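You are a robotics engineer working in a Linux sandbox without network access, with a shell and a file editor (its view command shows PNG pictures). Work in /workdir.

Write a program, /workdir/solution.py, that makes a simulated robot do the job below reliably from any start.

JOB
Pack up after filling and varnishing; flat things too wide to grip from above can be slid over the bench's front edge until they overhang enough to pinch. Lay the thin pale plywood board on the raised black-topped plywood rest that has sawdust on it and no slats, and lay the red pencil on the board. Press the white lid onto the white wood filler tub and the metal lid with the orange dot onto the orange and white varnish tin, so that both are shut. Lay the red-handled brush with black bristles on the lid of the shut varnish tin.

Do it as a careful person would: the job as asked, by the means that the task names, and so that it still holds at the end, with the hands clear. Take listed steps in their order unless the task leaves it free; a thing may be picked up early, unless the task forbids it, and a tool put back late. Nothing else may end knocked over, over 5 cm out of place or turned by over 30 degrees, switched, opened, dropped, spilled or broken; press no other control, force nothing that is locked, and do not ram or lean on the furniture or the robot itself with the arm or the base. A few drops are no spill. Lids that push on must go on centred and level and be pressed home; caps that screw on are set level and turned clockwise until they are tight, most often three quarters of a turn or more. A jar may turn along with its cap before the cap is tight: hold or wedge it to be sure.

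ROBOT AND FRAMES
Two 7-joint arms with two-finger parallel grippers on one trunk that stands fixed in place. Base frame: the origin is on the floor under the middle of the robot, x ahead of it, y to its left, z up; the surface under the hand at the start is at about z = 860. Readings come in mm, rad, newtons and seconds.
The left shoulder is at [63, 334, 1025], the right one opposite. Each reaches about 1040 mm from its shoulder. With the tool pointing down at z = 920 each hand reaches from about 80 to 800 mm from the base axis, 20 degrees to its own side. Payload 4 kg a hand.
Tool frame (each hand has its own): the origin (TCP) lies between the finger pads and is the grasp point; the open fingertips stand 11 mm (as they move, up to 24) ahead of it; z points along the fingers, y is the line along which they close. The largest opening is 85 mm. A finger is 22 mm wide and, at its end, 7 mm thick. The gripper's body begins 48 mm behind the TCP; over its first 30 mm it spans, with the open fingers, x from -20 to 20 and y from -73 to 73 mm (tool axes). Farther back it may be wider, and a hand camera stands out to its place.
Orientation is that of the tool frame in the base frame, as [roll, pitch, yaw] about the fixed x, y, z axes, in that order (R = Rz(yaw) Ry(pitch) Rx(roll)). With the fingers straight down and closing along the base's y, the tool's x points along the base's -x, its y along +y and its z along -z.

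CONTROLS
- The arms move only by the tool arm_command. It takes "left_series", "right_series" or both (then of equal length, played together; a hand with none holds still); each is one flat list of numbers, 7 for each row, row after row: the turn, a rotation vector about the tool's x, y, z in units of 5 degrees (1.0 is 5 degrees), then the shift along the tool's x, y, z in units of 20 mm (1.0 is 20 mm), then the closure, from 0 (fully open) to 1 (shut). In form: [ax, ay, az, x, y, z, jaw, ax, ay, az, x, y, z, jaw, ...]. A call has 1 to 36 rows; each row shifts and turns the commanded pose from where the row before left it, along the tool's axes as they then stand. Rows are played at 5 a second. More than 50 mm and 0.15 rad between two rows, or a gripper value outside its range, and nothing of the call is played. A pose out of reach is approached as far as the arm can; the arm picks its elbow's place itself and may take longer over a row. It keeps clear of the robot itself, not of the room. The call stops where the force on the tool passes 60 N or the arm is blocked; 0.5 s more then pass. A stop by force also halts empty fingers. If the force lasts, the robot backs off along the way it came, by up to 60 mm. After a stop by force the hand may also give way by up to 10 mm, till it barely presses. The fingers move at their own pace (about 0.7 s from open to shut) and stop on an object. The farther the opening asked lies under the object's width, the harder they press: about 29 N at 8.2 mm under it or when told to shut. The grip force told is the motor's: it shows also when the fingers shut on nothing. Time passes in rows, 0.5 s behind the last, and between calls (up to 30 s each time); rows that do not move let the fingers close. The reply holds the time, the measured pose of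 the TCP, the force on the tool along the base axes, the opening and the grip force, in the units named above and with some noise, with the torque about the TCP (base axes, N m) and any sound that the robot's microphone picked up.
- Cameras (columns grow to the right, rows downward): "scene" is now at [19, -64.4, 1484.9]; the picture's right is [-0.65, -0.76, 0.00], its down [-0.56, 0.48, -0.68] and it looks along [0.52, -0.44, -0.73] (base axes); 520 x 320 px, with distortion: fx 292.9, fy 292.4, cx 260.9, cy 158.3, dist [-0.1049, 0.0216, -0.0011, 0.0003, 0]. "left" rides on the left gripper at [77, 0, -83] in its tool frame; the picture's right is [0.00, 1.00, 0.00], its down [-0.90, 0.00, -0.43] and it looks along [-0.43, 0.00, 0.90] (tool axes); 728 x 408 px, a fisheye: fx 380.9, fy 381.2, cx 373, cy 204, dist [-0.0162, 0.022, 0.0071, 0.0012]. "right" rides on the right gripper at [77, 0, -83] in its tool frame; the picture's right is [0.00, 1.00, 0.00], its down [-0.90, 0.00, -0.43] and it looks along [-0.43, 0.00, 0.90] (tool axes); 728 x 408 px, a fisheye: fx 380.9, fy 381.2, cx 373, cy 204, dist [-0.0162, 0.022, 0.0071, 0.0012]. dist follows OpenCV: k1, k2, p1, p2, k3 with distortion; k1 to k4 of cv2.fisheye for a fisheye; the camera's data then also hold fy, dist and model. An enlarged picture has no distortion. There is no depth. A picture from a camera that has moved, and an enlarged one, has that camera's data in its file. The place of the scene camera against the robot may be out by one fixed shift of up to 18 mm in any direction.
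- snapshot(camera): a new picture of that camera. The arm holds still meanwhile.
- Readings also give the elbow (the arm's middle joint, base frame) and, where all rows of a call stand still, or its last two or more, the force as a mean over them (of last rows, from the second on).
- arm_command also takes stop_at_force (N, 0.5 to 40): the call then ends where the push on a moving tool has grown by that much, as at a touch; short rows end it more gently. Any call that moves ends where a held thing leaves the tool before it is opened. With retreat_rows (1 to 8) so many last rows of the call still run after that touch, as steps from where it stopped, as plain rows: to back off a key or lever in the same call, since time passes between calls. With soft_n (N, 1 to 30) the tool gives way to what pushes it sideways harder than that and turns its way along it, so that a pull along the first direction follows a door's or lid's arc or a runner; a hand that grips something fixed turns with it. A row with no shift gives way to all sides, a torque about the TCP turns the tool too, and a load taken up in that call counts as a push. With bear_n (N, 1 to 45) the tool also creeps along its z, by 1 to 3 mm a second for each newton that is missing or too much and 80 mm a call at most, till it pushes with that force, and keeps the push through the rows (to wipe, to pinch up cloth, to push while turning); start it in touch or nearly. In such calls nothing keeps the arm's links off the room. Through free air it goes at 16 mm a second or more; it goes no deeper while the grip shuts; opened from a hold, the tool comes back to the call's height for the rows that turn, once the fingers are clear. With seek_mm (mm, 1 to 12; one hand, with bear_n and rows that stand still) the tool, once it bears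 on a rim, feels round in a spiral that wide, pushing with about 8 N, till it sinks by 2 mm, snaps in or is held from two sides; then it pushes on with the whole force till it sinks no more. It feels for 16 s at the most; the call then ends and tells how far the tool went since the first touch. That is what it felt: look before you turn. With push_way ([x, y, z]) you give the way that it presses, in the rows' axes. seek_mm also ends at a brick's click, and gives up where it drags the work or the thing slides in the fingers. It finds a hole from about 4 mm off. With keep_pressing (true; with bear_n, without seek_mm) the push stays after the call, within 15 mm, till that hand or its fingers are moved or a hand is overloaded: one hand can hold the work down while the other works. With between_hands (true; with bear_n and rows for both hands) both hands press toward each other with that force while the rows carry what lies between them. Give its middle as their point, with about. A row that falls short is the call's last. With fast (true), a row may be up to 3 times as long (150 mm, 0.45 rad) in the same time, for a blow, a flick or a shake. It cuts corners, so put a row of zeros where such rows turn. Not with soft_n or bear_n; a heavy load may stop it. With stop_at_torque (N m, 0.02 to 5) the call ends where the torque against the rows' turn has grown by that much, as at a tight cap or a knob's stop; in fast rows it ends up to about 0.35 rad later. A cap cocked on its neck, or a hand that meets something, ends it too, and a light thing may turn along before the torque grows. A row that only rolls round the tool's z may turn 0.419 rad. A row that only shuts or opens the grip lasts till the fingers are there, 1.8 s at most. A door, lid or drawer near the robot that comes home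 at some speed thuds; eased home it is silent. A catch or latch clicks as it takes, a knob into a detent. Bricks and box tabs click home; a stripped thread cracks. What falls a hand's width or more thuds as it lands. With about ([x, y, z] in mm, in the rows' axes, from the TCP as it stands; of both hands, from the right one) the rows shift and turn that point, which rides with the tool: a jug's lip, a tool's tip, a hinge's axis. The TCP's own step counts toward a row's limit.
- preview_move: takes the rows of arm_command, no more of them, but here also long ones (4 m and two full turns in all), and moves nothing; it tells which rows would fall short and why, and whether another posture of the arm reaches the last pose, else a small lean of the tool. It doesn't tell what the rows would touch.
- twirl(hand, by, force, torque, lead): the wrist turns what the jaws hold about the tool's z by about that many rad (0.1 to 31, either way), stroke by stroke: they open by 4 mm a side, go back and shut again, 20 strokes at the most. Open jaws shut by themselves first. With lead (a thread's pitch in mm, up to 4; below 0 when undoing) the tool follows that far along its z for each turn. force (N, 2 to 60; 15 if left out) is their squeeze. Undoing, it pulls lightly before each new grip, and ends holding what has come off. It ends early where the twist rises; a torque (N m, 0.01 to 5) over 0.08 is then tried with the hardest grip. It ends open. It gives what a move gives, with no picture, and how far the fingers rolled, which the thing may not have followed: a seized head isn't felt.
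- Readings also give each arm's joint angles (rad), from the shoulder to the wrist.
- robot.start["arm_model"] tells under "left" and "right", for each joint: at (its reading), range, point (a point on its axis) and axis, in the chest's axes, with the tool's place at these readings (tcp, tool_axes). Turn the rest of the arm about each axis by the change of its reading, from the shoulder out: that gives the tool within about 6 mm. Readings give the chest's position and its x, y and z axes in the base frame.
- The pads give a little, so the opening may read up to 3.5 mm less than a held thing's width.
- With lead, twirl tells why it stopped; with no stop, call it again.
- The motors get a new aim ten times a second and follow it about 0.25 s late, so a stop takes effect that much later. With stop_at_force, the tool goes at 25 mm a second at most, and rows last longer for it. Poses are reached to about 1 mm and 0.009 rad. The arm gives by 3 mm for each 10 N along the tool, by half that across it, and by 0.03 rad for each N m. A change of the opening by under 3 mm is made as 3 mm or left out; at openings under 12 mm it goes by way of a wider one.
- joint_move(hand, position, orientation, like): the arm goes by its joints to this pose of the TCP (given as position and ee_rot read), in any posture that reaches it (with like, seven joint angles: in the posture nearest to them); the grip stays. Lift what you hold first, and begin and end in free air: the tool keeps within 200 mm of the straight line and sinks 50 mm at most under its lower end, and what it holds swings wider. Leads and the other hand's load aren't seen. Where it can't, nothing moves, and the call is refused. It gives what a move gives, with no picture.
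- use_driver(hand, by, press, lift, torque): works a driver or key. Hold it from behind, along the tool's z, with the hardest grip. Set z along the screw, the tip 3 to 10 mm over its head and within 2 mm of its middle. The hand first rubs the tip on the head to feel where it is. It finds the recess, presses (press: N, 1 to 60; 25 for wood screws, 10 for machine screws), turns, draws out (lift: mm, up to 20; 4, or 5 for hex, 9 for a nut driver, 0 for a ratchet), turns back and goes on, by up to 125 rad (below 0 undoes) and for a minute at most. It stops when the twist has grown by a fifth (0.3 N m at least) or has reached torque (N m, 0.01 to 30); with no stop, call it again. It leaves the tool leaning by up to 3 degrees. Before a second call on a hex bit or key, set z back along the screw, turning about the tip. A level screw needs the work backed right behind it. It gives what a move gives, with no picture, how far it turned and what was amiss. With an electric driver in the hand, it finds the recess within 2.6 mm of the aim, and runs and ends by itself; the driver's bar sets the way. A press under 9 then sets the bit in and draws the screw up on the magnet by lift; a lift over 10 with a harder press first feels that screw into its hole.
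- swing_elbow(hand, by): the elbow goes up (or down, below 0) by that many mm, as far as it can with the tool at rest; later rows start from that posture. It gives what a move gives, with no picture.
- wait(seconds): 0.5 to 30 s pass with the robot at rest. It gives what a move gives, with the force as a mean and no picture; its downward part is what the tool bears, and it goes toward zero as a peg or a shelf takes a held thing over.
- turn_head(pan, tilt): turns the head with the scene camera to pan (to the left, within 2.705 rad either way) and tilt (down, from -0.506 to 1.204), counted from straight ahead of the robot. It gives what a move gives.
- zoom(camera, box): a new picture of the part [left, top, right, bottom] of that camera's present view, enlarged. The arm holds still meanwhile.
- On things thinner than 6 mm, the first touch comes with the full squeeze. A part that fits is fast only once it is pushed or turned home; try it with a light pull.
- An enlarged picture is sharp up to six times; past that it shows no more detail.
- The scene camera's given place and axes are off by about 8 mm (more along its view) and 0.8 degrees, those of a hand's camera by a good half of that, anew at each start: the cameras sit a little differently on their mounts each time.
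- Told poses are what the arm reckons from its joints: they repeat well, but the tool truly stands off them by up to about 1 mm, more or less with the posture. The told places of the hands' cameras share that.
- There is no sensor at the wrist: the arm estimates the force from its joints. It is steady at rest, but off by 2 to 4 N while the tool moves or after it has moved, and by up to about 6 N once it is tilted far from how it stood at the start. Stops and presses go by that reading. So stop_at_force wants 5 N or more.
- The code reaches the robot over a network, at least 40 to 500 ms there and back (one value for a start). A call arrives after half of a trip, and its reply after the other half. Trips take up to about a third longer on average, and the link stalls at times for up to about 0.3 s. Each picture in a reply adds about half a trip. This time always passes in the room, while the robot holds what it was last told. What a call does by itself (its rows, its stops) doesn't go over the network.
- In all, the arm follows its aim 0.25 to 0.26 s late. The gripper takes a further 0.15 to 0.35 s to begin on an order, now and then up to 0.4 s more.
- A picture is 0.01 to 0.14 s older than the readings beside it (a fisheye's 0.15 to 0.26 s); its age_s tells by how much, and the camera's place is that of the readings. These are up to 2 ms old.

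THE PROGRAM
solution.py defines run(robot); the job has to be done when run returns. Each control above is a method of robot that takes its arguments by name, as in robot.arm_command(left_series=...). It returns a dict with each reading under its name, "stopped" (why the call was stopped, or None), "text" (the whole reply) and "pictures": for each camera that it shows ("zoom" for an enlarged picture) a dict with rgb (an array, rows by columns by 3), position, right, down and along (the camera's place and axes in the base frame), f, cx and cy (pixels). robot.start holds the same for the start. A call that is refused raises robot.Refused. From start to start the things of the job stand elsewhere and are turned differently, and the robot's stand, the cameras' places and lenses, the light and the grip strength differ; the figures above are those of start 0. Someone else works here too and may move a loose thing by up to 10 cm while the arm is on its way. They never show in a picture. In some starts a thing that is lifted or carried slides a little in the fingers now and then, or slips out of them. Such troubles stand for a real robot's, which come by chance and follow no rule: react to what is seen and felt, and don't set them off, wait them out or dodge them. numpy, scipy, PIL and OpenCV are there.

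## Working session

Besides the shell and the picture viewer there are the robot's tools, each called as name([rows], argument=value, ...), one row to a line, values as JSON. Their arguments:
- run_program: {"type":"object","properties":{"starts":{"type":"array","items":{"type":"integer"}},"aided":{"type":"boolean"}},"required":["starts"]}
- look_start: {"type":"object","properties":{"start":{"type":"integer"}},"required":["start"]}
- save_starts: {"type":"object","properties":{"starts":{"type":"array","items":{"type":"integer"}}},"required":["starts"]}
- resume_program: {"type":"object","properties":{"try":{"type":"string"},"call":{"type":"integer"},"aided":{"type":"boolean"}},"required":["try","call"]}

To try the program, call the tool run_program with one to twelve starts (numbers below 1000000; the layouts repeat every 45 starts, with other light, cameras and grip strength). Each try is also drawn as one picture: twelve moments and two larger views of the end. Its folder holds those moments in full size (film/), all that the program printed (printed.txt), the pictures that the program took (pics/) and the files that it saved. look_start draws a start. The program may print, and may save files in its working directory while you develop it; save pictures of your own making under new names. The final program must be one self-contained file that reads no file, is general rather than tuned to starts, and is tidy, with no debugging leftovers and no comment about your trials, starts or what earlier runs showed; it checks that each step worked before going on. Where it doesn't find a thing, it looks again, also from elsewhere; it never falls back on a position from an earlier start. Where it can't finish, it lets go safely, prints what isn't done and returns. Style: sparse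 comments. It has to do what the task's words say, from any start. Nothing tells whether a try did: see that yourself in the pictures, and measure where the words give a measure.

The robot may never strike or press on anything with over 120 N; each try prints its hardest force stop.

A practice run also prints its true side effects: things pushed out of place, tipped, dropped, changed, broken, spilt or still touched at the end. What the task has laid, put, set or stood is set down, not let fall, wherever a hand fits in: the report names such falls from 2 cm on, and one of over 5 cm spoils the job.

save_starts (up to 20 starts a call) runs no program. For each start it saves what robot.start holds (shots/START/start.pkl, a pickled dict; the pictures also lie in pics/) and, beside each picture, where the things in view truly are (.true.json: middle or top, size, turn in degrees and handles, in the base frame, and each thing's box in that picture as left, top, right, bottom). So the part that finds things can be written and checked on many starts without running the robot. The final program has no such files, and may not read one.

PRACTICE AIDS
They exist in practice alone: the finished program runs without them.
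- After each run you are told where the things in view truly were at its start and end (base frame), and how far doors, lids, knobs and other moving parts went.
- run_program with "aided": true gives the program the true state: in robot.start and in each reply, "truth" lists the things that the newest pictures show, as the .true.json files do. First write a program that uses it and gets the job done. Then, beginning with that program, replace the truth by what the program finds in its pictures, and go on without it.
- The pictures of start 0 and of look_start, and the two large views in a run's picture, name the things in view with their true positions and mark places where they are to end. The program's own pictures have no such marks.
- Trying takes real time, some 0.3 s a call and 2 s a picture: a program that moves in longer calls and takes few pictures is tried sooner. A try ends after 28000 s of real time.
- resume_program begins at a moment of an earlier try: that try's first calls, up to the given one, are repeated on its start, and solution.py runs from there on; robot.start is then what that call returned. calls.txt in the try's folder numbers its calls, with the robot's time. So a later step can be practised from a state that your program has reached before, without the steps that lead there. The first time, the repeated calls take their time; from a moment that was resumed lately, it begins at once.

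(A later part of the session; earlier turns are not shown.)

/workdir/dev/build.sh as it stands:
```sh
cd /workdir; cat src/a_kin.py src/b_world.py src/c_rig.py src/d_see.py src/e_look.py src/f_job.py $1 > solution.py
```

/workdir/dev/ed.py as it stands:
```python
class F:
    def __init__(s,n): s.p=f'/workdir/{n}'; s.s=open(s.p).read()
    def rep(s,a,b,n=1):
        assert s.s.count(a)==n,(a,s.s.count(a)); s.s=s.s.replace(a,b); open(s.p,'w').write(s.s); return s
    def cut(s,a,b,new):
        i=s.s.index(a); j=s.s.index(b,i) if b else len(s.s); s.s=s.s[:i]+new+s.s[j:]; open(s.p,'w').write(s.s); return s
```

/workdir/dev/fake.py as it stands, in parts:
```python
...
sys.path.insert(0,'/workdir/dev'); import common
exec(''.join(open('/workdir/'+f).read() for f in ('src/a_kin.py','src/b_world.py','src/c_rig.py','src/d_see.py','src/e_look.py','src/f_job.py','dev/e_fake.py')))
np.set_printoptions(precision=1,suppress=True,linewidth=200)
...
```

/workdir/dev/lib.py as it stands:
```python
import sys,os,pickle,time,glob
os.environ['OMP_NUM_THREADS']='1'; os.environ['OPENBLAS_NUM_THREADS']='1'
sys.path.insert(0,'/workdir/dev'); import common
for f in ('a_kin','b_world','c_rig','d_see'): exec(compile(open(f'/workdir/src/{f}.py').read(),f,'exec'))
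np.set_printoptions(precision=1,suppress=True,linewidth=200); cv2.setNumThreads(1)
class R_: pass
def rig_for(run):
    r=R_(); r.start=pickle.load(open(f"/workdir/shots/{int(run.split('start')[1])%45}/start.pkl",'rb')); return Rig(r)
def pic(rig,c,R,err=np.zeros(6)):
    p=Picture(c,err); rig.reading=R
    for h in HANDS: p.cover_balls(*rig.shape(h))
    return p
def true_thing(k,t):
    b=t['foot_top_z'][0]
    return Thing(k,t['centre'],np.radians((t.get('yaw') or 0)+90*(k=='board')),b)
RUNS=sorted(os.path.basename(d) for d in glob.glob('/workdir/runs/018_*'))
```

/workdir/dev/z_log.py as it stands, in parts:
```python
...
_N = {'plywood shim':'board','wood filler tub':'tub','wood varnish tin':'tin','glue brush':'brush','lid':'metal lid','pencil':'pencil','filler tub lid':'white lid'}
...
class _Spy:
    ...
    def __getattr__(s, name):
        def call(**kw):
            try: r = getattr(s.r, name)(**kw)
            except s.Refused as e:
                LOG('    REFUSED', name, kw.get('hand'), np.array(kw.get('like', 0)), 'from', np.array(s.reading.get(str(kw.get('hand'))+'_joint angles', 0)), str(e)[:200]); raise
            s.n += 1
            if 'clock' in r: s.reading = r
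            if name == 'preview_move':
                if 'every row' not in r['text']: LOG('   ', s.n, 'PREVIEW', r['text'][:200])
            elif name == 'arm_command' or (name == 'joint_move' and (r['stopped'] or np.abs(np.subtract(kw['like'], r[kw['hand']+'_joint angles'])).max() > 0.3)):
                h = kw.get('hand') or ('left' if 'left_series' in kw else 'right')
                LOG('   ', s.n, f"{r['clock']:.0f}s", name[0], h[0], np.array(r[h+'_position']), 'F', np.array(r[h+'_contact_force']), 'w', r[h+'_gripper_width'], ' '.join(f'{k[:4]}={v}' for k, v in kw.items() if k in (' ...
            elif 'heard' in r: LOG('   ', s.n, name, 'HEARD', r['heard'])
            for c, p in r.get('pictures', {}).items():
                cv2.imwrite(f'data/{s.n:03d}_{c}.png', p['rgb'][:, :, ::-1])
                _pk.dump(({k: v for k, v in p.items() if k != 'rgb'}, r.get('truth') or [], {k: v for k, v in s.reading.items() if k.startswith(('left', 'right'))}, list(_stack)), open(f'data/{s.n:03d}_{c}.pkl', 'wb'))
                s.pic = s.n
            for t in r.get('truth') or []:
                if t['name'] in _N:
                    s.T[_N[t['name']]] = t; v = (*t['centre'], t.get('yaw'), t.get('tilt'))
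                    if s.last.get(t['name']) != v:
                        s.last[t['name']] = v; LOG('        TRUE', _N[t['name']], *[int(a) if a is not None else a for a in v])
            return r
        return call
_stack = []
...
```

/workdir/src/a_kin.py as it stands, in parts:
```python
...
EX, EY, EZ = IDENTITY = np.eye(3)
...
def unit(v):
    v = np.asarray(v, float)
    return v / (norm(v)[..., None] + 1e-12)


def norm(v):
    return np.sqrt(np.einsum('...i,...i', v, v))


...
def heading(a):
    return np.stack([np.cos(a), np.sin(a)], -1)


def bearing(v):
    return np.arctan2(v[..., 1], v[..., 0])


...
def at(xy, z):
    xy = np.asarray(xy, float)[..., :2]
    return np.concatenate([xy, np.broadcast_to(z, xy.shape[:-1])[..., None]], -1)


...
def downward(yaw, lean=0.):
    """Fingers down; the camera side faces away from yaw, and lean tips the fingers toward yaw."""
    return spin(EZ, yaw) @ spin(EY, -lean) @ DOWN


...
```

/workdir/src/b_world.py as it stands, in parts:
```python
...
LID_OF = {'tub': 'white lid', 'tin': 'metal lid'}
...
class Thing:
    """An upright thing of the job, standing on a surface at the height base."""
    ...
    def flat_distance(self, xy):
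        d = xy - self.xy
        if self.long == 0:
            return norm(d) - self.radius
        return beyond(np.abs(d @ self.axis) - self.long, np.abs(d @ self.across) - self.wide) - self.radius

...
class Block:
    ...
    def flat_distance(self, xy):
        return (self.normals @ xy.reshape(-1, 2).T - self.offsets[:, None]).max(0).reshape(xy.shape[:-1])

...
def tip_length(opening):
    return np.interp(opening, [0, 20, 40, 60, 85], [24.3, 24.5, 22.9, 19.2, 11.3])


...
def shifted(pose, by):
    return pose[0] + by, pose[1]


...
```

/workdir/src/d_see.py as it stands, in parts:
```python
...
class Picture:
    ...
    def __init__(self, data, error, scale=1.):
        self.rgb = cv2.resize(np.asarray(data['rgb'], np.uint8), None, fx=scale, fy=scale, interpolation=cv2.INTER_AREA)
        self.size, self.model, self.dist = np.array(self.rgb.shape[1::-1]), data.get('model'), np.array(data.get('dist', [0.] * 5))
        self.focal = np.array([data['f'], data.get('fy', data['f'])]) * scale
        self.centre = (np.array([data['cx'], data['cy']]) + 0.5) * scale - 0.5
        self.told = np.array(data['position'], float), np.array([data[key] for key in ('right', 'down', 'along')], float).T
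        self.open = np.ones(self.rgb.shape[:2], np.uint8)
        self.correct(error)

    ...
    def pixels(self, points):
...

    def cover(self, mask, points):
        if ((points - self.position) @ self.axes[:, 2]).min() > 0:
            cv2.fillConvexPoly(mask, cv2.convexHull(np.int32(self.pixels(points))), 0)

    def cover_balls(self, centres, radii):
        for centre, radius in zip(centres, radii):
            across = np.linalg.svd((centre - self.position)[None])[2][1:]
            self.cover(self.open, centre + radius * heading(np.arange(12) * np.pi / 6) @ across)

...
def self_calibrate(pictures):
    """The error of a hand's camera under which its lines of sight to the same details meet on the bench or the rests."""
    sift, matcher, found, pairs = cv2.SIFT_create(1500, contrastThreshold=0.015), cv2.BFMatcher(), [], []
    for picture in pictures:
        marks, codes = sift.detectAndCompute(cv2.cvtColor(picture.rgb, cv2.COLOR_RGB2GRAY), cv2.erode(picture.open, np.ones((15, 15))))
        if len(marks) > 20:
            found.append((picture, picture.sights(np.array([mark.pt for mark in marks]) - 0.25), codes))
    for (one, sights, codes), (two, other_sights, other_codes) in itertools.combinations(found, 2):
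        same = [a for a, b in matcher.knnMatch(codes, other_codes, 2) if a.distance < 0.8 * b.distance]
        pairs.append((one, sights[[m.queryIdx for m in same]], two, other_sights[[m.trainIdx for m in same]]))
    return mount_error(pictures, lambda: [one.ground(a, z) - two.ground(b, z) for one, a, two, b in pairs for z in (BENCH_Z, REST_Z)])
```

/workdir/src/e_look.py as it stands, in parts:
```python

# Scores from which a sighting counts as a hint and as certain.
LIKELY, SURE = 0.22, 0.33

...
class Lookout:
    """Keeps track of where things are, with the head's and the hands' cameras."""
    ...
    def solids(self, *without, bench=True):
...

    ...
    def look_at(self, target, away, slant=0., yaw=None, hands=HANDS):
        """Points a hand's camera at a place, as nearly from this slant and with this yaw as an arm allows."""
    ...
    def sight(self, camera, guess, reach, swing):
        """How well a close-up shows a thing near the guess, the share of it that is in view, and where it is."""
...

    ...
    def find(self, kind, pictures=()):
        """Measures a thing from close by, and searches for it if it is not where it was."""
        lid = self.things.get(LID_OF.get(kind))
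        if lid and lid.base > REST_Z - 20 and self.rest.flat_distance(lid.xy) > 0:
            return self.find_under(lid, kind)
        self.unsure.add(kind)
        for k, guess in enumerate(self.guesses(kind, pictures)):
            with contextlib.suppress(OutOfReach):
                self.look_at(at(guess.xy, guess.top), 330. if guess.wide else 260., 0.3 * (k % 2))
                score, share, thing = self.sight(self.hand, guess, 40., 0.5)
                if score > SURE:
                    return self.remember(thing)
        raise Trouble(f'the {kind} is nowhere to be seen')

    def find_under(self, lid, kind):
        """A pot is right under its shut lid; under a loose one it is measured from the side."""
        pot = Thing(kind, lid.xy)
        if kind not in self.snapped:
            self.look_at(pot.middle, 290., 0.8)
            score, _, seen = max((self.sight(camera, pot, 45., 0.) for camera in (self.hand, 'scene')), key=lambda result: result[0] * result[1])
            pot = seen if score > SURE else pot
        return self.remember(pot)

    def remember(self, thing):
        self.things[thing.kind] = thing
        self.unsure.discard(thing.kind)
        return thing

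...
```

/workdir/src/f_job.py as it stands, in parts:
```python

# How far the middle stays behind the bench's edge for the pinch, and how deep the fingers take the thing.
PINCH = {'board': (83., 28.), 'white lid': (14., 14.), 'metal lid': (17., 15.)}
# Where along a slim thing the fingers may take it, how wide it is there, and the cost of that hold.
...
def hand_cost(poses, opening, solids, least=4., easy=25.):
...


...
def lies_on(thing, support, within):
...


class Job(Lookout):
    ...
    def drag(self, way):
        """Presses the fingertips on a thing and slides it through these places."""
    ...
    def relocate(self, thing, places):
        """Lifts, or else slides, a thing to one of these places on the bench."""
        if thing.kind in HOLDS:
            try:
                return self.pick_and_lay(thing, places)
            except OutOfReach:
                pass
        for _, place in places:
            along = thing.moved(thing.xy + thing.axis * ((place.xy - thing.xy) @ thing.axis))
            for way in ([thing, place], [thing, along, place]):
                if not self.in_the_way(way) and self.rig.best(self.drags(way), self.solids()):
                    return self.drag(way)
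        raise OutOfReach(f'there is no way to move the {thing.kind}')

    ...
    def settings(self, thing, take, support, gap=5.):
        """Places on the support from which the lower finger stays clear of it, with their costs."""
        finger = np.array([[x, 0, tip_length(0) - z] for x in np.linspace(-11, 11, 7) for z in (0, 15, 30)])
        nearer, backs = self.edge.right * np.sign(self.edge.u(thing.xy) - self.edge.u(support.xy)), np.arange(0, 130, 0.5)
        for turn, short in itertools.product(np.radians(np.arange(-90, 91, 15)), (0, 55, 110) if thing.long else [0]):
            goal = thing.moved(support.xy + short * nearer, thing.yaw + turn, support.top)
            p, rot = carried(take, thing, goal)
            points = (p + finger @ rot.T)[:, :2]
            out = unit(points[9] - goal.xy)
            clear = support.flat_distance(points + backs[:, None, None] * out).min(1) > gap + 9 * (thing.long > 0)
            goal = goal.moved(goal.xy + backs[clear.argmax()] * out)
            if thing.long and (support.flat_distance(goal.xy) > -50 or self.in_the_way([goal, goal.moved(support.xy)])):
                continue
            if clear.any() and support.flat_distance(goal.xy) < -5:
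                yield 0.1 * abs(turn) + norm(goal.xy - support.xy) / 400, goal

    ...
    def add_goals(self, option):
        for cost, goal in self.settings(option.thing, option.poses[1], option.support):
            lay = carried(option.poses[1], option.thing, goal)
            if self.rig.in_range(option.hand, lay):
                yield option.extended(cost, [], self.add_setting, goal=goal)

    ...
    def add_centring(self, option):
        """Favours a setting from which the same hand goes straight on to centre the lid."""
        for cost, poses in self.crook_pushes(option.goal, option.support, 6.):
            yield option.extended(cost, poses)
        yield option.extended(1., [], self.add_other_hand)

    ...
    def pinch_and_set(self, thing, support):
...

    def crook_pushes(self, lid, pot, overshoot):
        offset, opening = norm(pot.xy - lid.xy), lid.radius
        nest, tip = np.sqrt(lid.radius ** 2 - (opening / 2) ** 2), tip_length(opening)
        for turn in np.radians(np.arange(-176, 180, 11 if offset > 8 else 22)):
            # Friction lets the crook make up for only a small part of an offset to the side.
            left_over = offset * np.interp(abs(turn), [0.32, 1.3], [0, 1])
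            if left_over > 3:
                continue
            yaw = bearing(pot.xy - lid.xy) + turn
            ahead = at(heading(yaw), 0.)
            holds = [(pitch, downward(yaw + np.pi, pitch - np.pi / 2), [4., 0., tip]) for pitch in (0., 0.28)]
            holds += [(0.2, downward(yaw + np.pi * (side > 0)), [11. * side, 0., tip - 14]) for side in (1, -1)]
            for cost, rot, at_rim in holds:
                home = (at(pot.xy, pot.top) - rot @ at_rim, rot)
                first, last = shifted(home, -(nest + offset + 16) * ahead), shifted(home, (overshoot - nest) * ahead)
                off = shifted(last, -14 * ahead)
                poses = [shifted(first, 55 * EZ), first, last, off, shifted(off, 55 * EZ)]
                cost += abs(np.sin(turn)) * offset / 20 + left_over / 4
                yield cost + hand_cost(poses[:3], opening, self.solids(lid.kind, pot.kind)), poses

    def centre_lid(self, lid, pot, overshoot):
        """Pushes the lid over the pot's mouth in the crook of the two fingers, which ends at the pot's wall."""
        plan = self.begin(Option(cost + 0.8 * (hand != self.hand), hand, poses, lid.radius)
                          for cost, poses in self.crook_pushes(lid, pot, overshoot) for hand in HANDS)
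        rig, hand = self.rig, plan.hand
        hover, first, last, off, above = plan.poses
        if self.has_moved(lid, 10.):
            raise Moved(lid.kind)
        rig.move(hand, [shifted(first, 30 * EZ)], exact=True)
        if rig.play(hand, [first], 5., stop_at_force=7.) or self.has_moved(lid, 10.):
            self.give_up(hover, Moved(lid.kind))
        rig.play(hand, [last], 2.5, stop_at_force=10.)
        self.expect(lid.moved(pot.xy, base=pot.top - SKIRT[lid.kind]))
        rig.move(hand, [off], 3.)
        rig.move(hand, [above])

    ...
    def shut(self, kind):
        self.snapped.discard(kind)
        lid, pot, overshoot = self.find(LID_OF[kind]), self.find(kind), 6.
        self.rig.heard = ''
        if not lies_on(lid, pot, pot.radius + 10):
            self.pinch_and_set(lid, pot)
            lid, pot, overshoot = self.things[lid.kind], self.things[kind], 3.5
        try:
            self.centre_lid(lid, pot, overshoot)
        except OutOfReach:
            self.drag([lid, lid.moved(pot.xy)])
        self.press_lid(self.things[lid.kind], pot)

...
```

View /tmp/m.png

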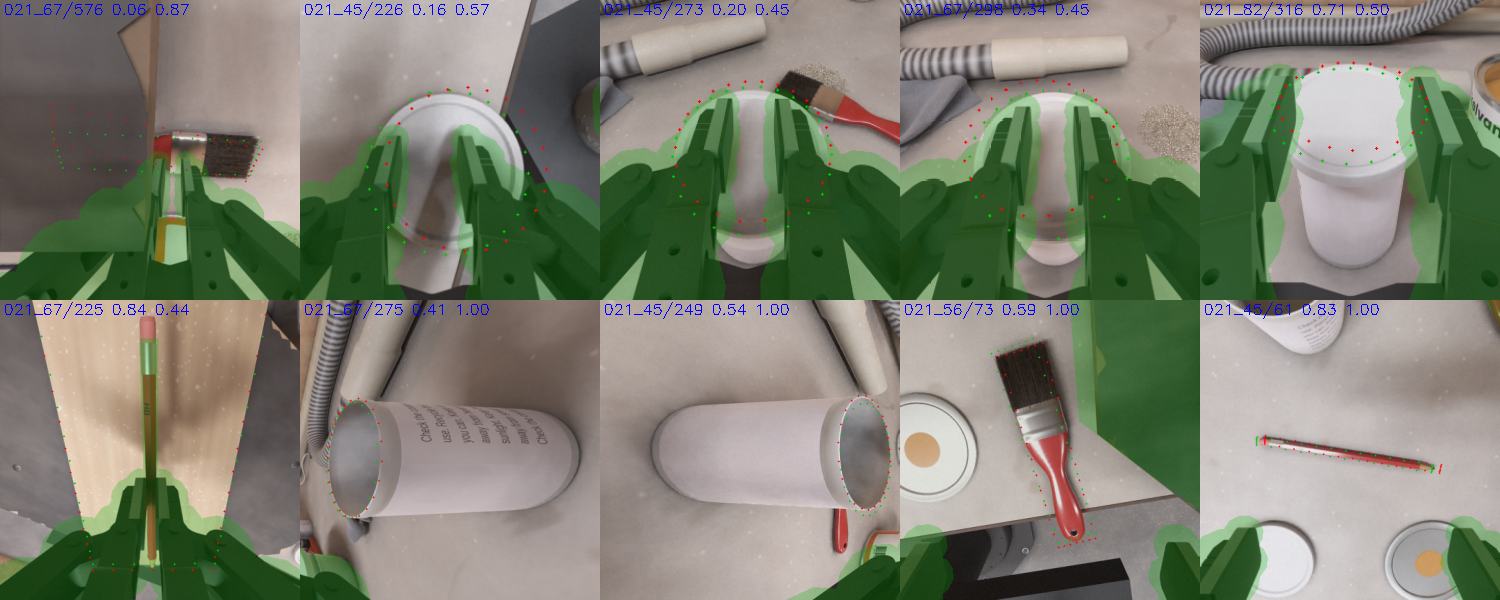

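```bash
cd /workdir/dev && cat > e7.py <<'E'
from ed import F
d=F('src/d_see.py')
d.rep("(np.array([data['cx'], data['cy']]) + 0.5) * scale - 0.5","np.array([data['cx'], data['cy']]) * scale - 0.5")
d.rep("marks]) - 0.25)","marks]))")
d.cut("    def cover(self, mask, points):","    def cover_balls",'''    def faces(self, points):
        return unit(points - self.position) @ self.axes[:, 2] > 0.25

    def cover(self, mask, points):
        """Blanks out as much of a convex body, given by its corners, as lies in front of the camera."""
        ahead = self.faces(points)
        if ahead.any():
            points = np.vstack([points, np.linspace(points[ahead][:, None], points[~ahead], 30).reshape(-1, 3)])
            cv2.fillConvexPoly(mask, cv2.convexHull(np.int32(self.pixels(points[self.faces(points)]))), 0)

''')
e=F('src/e_look.py')
e.cut("    def find_under","    def remember",'''    def find_under(self, lid, kind):
        """A pot is right under its shut lid; under a loose one its place is checked from the side."""
        pot = self.things.get(kind)
        if kind in self.snapped or not pot or pot.flat_distance(lid.xy) > 0:
            pot = Thing(kind, lid.xy)
        if kind not in self.snapped:
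            self.look_at(pot.middle, 290., 0.8)
            score, _, seen = max((self.sight(camera, pot, 45., 0.) for camera in (self.hand, 'scene')), key=lambda result: result[0] * result[1])
            if score > SURE and norm(seen.xy - pot.xy) > 5:
                pot = seen
        return self.remember(pot)

''')
j=F('src/f_job.py')
j.cut("    def crook_pushes","    def centre_lid",'''    def crook_pushes(self, lid, pot, firm=True):
        """Ways to push a lid to the middle of its pot between two fingers, with their costs.

        The thin lid is no wider than its full tin, so the fingers' edges slant over it and stay clear of the tin.
        """
        offset, opening, thin = norm(pot.xy - lid.xy), lid.radius, lid.radius < pot.radius
        nest, tip = np.sqrt(lid.radius ** 2 - (opening / 2) ** 2), tip_length(opening)
        for turn, slant in itertools.product(np.radians(np.arange(-176, 180, 11 if offset > 8 else 22)), (0.9, 0.6, 0.3) if thin else (0., 0.28)):
            # Friction lets the crook make up for only a small part of an offset to the side.
            left_over = offset * np.interp(abs(turn), [0.32, 1.3], [0, 1])
            if left_over > 3:
                continue
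            yaw = bearing(pot.xy - lid.xy) + turn
            ahead, overshoot = at(heading(yaw), 0.), 3 * slant - 1.5 + 1.2 * firm if thin else 3.5 + 2.5 * firm
            holds = [(0., downward(yaw + np.pi, slant - np.pi / 2), [0. if thin else 4., 0., tip])]
            holds += [(0.2, downward(yaw + np.pi * (side > 0), side * slant), [11. * side, 0., tip - 14]) for side in (1, -1) if side * slant < 0.4]
            for cost, rot, at_rim in holds:
                home = (at(pot.xy, pot.top + thin * lid.height) - rot @ at_rim, rot)
                first, last = shifted(home, -(nest + offset + 16 + 6 * slant) * ahead), shifted(home, (overshoot - nest) * ahead)
                back = 55 * EZ - 40 * np.sin(slant) * ahead
                off = shifted(last, -14 * ahead)
                poses = [shifted(first, 55 * EZ), first, last, off, shifted(off, 55 * EZ)]
                cost += abs(np.sin(turn)) * offset / 20 + left_over / 4 + (2.5 * (0.9 - slant) ** 2 if thin else slant)
                yield cost + hand_cost(poses[:3], opening, self.solids(lid.kind, pot.kind)), poses

''')
j.rep("                back = 55 * EZ - 40 * np.sin(slant) * ahead\n","")
j.rep(" + 16 + 6 * slant)"," + 16)")
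j.rep("option.support, 6.)","option.support)",2)
j.rep('''    def centre_lid(self, lid, pot, overshoot):
        """Pushes the lid over the pot's mouth in the crook of the two fingers, which ends at the pot's wall."""''','''    def centre_lid(self, lid, pot, firm):''')
j.rep("self.crook_pushes(lid, pot, overshoot)","self.crook_pushes(lid, pot, firm)")
j.cut("        lid, pot, overshoot = self.find(","        except OutOfReach:\n            self.drag([lid",'''        lid, pot = self.find(LID_OF[kind]), self.find(kind)
        self.rig.heard, again = '', lies_on(lid, pot, pot.radius + 10)
        if not again:
            self.pinch_and_set(lid, pot)
            lid, pot = self.things[lid.kind], self.things[kind]
        try:
            self.centre_lid(lid, pot, again)
''')
j.rep("> gap + 9 * (thing.long > 0)","> gap + PINCH[thing.kind][2]")
j.rep('''# How far the middle stays behind the bench's edge for the pinch, and how deep the fingers take the thing.
PINCH = {'board': (83., 28.), 'white lid': (14., 14.), 'metal lid': (17., 15.)}''','''# How far the middle stays behind the bench's edge for the pinch, how deep the fingers take the thing,
# and how much extra room the lower finger keeps from what the thing is set on.
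PINCH = {'board': (83., 28., 9.), 'white lid': (14., 14., 0.), 'metal lid': (17., 15., 2.5)}''')
E
python e7.py; cat fake.py | head -70; cat e_fake.py | head -40
```

```text
# offline kinematic run of the planner: python dev/fake.py starts...
import sys,pickle,time,os
os.environ['OMP_NUM_THREADS']='1'; os.environ['OPENBLAS_NUM_THREADS']='1'
sys.path.insert(0,'/workdir/dev'); import common
exec(''.join(open('/workdir/'+f).read() for f in ('src/a_kin.py','src/b_world.py','src/c_rig.py','src/d_see.py','src/e_look.py','src/f_job.py','dev/e_fake.py')))
np.set_printoptions(precision=1,suppress=True,linewidth=200)
class R:
    Refused=KeyError
def _set(rig,h,q):
    _,_,tcp,tool=rig.chain[h].forward(q); r=rig.reading=dict(rig.reading)
    r[h+'_joint angles']=q; r[h+'_position']=tcp[0]
    with warnings.catch_warnings():
        warnings.simplefilter('ignore'); r[h+'_ee_rot']=Rotation.from_matrix(tool[0]).as_euler('xyz')
def hop(s,h,q):
    _set(s,h,q); s.aim[h]=s.pose(h); ST['hops']+=1; return True
def play(s,h,poses,step=35.,turn=.11,still=0,**o):
    q=s.joints(h)[None]
    for p,rot in dense([s.aim[h]]+poses):
        for _ in range(2):
            q=s.chain[h].approach(q,p,rot)[0]
    _set(s,h,q[0]); s.reading[h+'_gripper_width']=s.opening[h]
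    if poses: s.aim[h]=poses[-1]
    s.heard='snap'
def touch(s,h,by,force=5.):
    s.play(h,[shifted(s.aim[h],by-unit(by)*min(8,norm(by)/2))]); return True
Rig.hop,Rig.play,Rig.touch,Rig.reaches=hop,play,touch,lambda *a:True
Job.close_on=lambda s,plan,a,b:setattr(s,'carrying',plan)
_b=Lookout.begin
def begin(s,options):
    who=sys._getframe(1).f_code.co_name; h0=ST['hops']
    try: p=_b(s,options)
    except OutOfReach: ST['log'].append(who[:5].upper()+'!'); raise
    if who!='look_at' or p.cost>1: ST['log'].append(f"{who[:4]}:{p.hand[0]}{p.cost:.1f}"+(f"/{np.degrees(np.arccos(-p.poses[0][1][2,2])):.0f}" if who[:4] in('pick','pres','drag') else f"/{np.degrees(wrap(bearing(p.poses[0][1][:,2])-s.edge.yaw)):.0f}" if who[:4]=='reac' else '')+(f'w{p.width}' if who[:4]=='pick' else ''))
    if who[:4]=='reac':
        pts=s.rig.chain[p.hand].forward(p.posture)[0][0]; ST['log'][-1]+=f"e{pts[3,0]/100:.0f}"
    if V: print(ST['log'][-1] if who!='look_at' else 'look '+p.hand,p.posture,ST['hops']-h0)
    return p
Lookout.begin=begin
def let_go(s): raise Trouble('FAKE STOP '+repr(sys.exc_info()[1]))
Job.let_go=let_go
if os.environ.get('LOGGED'):
    os.chdir('/tmp'); exec(open('/workdir/dev/z_log.py').read()); run=_run
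V=len(sys.argv)==2
for n in map(int,sys.argv[1:]):
    ST={'hops':0,'log':[]}; r=R(); r.start=pickle.load(open(f'/workdir/shots/{n}/start.pkl','rb')); T=common.truth(n)
    if 'filler tub lid' not in T:
        o,u,v=common.bench(n); T['filler tub lid']={'name':'filler tub lid','centre':o+430*u-50*v,'yaw':0,'foot_top_z':[860,870]}
    r.start['truth']=list(T.values()); t=time.process_time()
    run(r); print(n,f"{time.process_time()-t:.0f}s h{ST['hops']}",' '.join(x for x in ST['log'][:30] if V or not (x[:4] in('drag','pres','cent') and float(x[6:9])<0.8)),flush=True)
NAMES=common.NAMES
def _survey(self):
    T={t['name']:t for t in self.robot.start['truth']}
    for t in T.values():
        if t['name'] in NAMES:
            k=NAMES[t['name']]; self.remember(Thing(k,t['centre'],np.radians(t['yaw']+90*(k=='board'))))
    r=T['left plywood rest']; yaw=np.radians(r['yaw']+90); o=np.array(r['top'][:2]); self.edge=Edge(yaw,o@heading(yaw)-135)
    self.rests={k:Thing(k,o+d*self.edge.right,yaw-np.pi/2) for k,d in zip(RESTS,(0,972))}
    class P: open=None
    self.map_rests([P],0)
    for hand,s in zip(HANDS,(1,-1)): self.rig.parking[hand]=np.array([self.rig.chain[hand].sign[0]*(yaw+s*1.5),0.05,0,1.3,0,1.7,0])
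locate=lambda p,m,guess,*a:(1.,1.,guess)
def _sight(self,camera,guess,reach,swing):
    return 1.,1.,guess
Lookout.survey,Lookout.sight=_survey,_sight
```

```bash
cd /workdir && python - <<'E'
import sys; sys.path.insert(0,'dev')
from ed import F
f=F('dev/fake.py')
f.rep("if who[:4] in('pick','pres','drag')","if who[:4] in('pick','pres','drag','cent')").rep("x[:4] in('drag','pres','cent')","x[:4] in('drag','pres')")
E
(python dev/fake.py $(seq 0 2 44) > /tmp/f0.txt 2>&1 &) ; timeout 570 python dev/fake.py $(seq 1 2 43) > /tmp/f1.txt 2>&1; cat /tmp/f0.txt /tmp/f1.txt | awk '{printf "%s %s", $1,$2; for(i=3;i<=NF;i++) if($i ~ /^cent|!|Not|Err/) printf " %s",$i; printf "; "}'
```

```text
Traceback (most; File "/workdir/dev/fake.py",; run(r); print(n,f"{time.process_time()-t:.0f}s; ~~~^^^ ; File "<string>",; File "<string>",; File "<string>",; File "<string>",; File "<string>",; File "<string>",; AttributeError: 'R'; Traceback (most; File "/workdir/dev/fake.py",; run(r); print(n,f"{time.process_time()-t:.0f}s; ~~~^^^ ; File "<string>",; File "<string>",; File "<string>",; File "<string>",; File "<string>",; File "<string>",; AttributeError: 'R'; 
```

```bash
cd /workdir && cat >> dev/e_fake.py <<'E'
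Lookout.whereabouts=lambda s,thing,*a:thing
Lookout.onlooker=lambda s,thing:'scene'
E
cat > dev/fakeall.sh <<'E'
cd /workdir; python dev/fake.py $(seq 0 2 44) > /tmp/f0.txt 2>&1 & python dev/fake.py $(seq 1 2 43) > /tmp/f1.txt 2>&1; wait
E
python dev/fake.py 1 3 2>&1 | tail -8 && sh dev/fakeall.sh; cat /tmp/f0.txt /tmp/f1.txt | awk '{printf "%s %s", $1,$2; for(i=3;i<=NF;i++) if($i ~ /^cent|!|Not|Err/) printf " %s",$i; printf "; "}' | sed 's/cent://g'
```

```text
1 20s h80 reac:r0.8/-10e1 pick:l0.4/17w8 reac:l0.7/0e1 cent:l0.1/90 reac:l0.6/-20e1 cent:l0.2/38 pick:r1.6/0w23
3 31s h90 reac:r1.5/-20e-2 pick:l0.2/0w8 reac:r0.9/-30e1 cent:r0.2/90 reac:r1.0/-50e1 cent:r0.2/38 pick:r0.3/17w39
0 28s l0.1/90 r0.5/38; 2 19s r0.3/0 r0.2/38; 4 18s l0.2/90 r0.4/38; 6 15s l0.1/90 r0.1/38; 8 23s l0.1/90 r0.7/56; 10 13s l0.1/90 r0.1/38; 12 23s r0.3/90 l0.4/56; 14 24s r0.3/0 r0.6/38; 16 18s l0.2/90 l0.1/38 PICK_!; 18 19s l0.1/90 r0.1/38; 20 19s l0.1/90 r0.5/38; 22 64s r0.3/90 r0.2/38 PICK_! PICK_!; 24 22s r0.2/90 r0.2/38; 26 17s l0.1/90 r0.2/38; 28 17s r0.2/90 r0.2/38; 30 23s r0.1/90 r0.1/38; 32 16s l0.1/90 r0.1/38; 34 20s l0.1/90 r0.2/38; 36 28s l0.2/90 l0.1/38 PICK_! PICK_!; 38 23s l0.1/90 l0.3/56; 40 15s l0.1/90 r0.1/38; 42 18s r0.3/0 r0.1/38; 44 24s l0.1/90 r0.9/38; 1 19s l0.1/90 l0.2/38; 3 24s r0.2/90 r0.2/38; 5 39s l0.1/90 l0.1/38 PICK_! PICK_!; 7 20s r0.2/90 r0.1/38; 9 17s l0.1/90 r0.1/38; 11 24s r0.3/0 r0.6/38; 13 20s l0.1/90 r0.4/38; 15 16s r0.1/90 r0.2/38; 17 30s l0.2/90 r0.3/38 PICK_! PICK_!; 19 23s l0.1/90 r0.1/38 PICK_! PICK_!; 21 20s r0.2/90 r0.1/38; 23 26s l0.1/90 r0.1/38 PICK_! PICK_!; 25 25s r0.3/0 r0.9/38; 27 27s r0.2/90 r0.2/38; 29 23s r0.1/90 r0.2/38; 31 28s r0.3/0 r0.1/38; 33 14s l0.1/90 r0.1/38; 35 27s r0.3/0 r1.0/38; 37 18s l0.1/90 r0.1/38; 39 19s l0.1/90 r0.1/38;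 41 25s r0.3/0 r0.1/38; 43 23s r0.1/90 r0.1/38; 
```

```bash
cd /workdir; grep -H REAL runs/02[01]*/out.txt; ls -ld --time-style=full-iso runs/019* runs/02* | cut -c30-; for d in runs/021*; do ls -l --time-style=full-iso $d/solution.py $d/out.txt $d/film.png | cut -c30-100; wc -l $d/calls.txt; grep -c "zoom\|snapshot" $d/calls.txt; done 2>/dev/null | head -32
```

```text
runs/020_start46/out.txt:REAL 1635 CPU 47
runs/020_start47/out.txt:REAL 2081 CPU 78
runs/021_start45/out.txt:REAL 1700 CPU 93
runs/021_start48/out.txt:REAL 2835 CPU 106
runs/021_start50/out.txt:REAL 25875 CPU 169
runs/021_start56/out.txt:REAL 1544 CPU 86
runs/021_start67/out.txt:REAL 2114 CPU 239
runs/021_start82/out.txt:REAL 2774 CPU 65
 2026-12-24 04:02:33.052927617 +0000 runs/019_start12
 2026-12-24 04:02:34.432927668 +0000 runs/019_start19
 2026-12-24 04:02:33.436927631 +0000 runs/019_start37
 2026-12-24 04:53:33.409039471 +0000 runs/020_start46
 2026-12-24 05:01:09.349056135 +0000 runs/020_start47
 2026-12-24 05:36:30.921133677 +0000 runs/021_start45
 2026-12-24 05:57:38.453180004 +0000 runs/021_start48
 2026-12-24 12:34:17.965473175 +0000 runs/021_start50
 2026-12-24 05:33:30.397127079 +0000 runs/021_start56
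 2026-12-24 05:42:55.501147733 +0000 runs/021_start67
 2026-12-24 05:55:20.289174954 +0000 runs/021_start82
 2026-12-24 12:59:22.849528177 +0000 runs/022_start82
246 1970-01-01 00:00:00.000000000 +0000 runs/021_start45/film.png
556 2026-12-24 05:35:12.825130822 +0000 runs/021_start45/out.txt
834 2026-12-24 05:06:51.564750626 +0000 runs/021_start45/solution.py
427 runs/021_start45/calls.txt
121
261 1970-01-01 00:00:00.000000000 +0000 runs/021_start48/film.png
402 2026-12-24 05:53:22.693170656 +0000 runs/021_start48/out.txt
834 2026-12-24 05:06:06.389237268 +0000 runs/021_start48/solution.py
777 runs/021_start48/calls.txt
224
587 1970-01-01 00:00:00.000000000 +0000 runs/021_start50/film.png
419 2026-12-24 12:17:23.077417275 +0000 runs/021_start50/out.txt
834 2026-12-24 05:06:07.244861887 +0000 runs/021_start50/solution.py
686 runs/021_start50/calls.txt
203
775 1970-01-01 00:00:00.000000000 +0000 runs/021_start56/film.png
722 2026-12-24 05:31:52.837123513 +0000 runs/021_start56/out.txt
834 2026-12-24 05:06:07.648240053 +0000 runs/021_start56/solution.py
481 runs/021_start56/calls.txt
118
403 1970-01-01 00:00:00.000000000 +0000 runs/021_start67/film.png
288 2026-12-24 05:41:20.553144263 +0000 runs/021_start67/out.txt
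834 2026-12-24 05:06:05.288207114 +0000 runs/021_start67/solution.py
582 runs/021_start67/calls.txt
163
742 1970-01-01 00:00:00.000000000 +0000 runs/021_start82/film.png
037 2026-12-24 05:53:05.249170019 +0000 runs/021_start82/out.txt
834 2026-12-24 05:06:50.094557193 +0000 runs/021_start82/solution.py
531 runs/021_start82/calls.txt
167
```

```bash
cd /workdir && python - <<'E'
import sys; sys.path.insert(0,'dev')
from ed import F
F('dev/z_log.py').rep("""for a in v])
            return r""","""for a in v])
                    if _N[t['name']] in ('tin', 'tub') and t.get('tilt', 0) > 6: raise SystemExit('ABORT pot tipped')
            return r""")
e=F('src/e_look.py')
e.rep("# Scores from which a sighting counts as a hint and as certain.\nLIKELY, SURE = 0.22, 0.33","# Scores from which a sighting counts as a hint, as good enough for a glimpse, and for a clear view from above.\nLIKELY, SURE, PLAIN = 0.22, 0.33, 0.42")
e.rep("""                if score > SURE:
                    return self.remember""","""                if score > PLAIN:
                    return self.remember""")
E
cd dev; python si.py 021_start67 021_start45 | grep "brush\|find board" | cut -c1-130; cd ..; sh dev/build.sh dev/z_log.py
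```

```text
find board hand              n6/6 share 0.84 0.85 score 0.79 0.86 err 1.6 1.7  
find board^ hand             n6/6 share 0.98 1.00 score 0.80 0.87 err 1.4 1.8  
find brush hand              n18/18 share 1.00 1.00 score 0.71 0.74 err 1.9 3.6  
find brush^ hand             n1/1 share 1.00 1.00 score 0.81 0.81 err 2.5 2.5  
m/drag brush hand            n8/8 share 0.42 0.42 score 0.53 0.54 err 3.5 4.8  021_67/518
m/drag brush head 8 hidden
m/pick_an brush hand         n2/2 share 0.79 0.82 score 0.73 0.75 err 2.5 2.5  
m/pick_an brush head         n1/1 share 0.61 0.61 score 0.71 0.71 err 4.7 4.7  021_45/404
m/refresh brush head         n10/10 share 0.37 0.74 score 0.40 0.63 err 1.7 3.1 021_67/421 
take_aim48 brush^ hand       n1/1 share 0.66 0.66 score 0.67 0.67 err 3.4 3.4  
```

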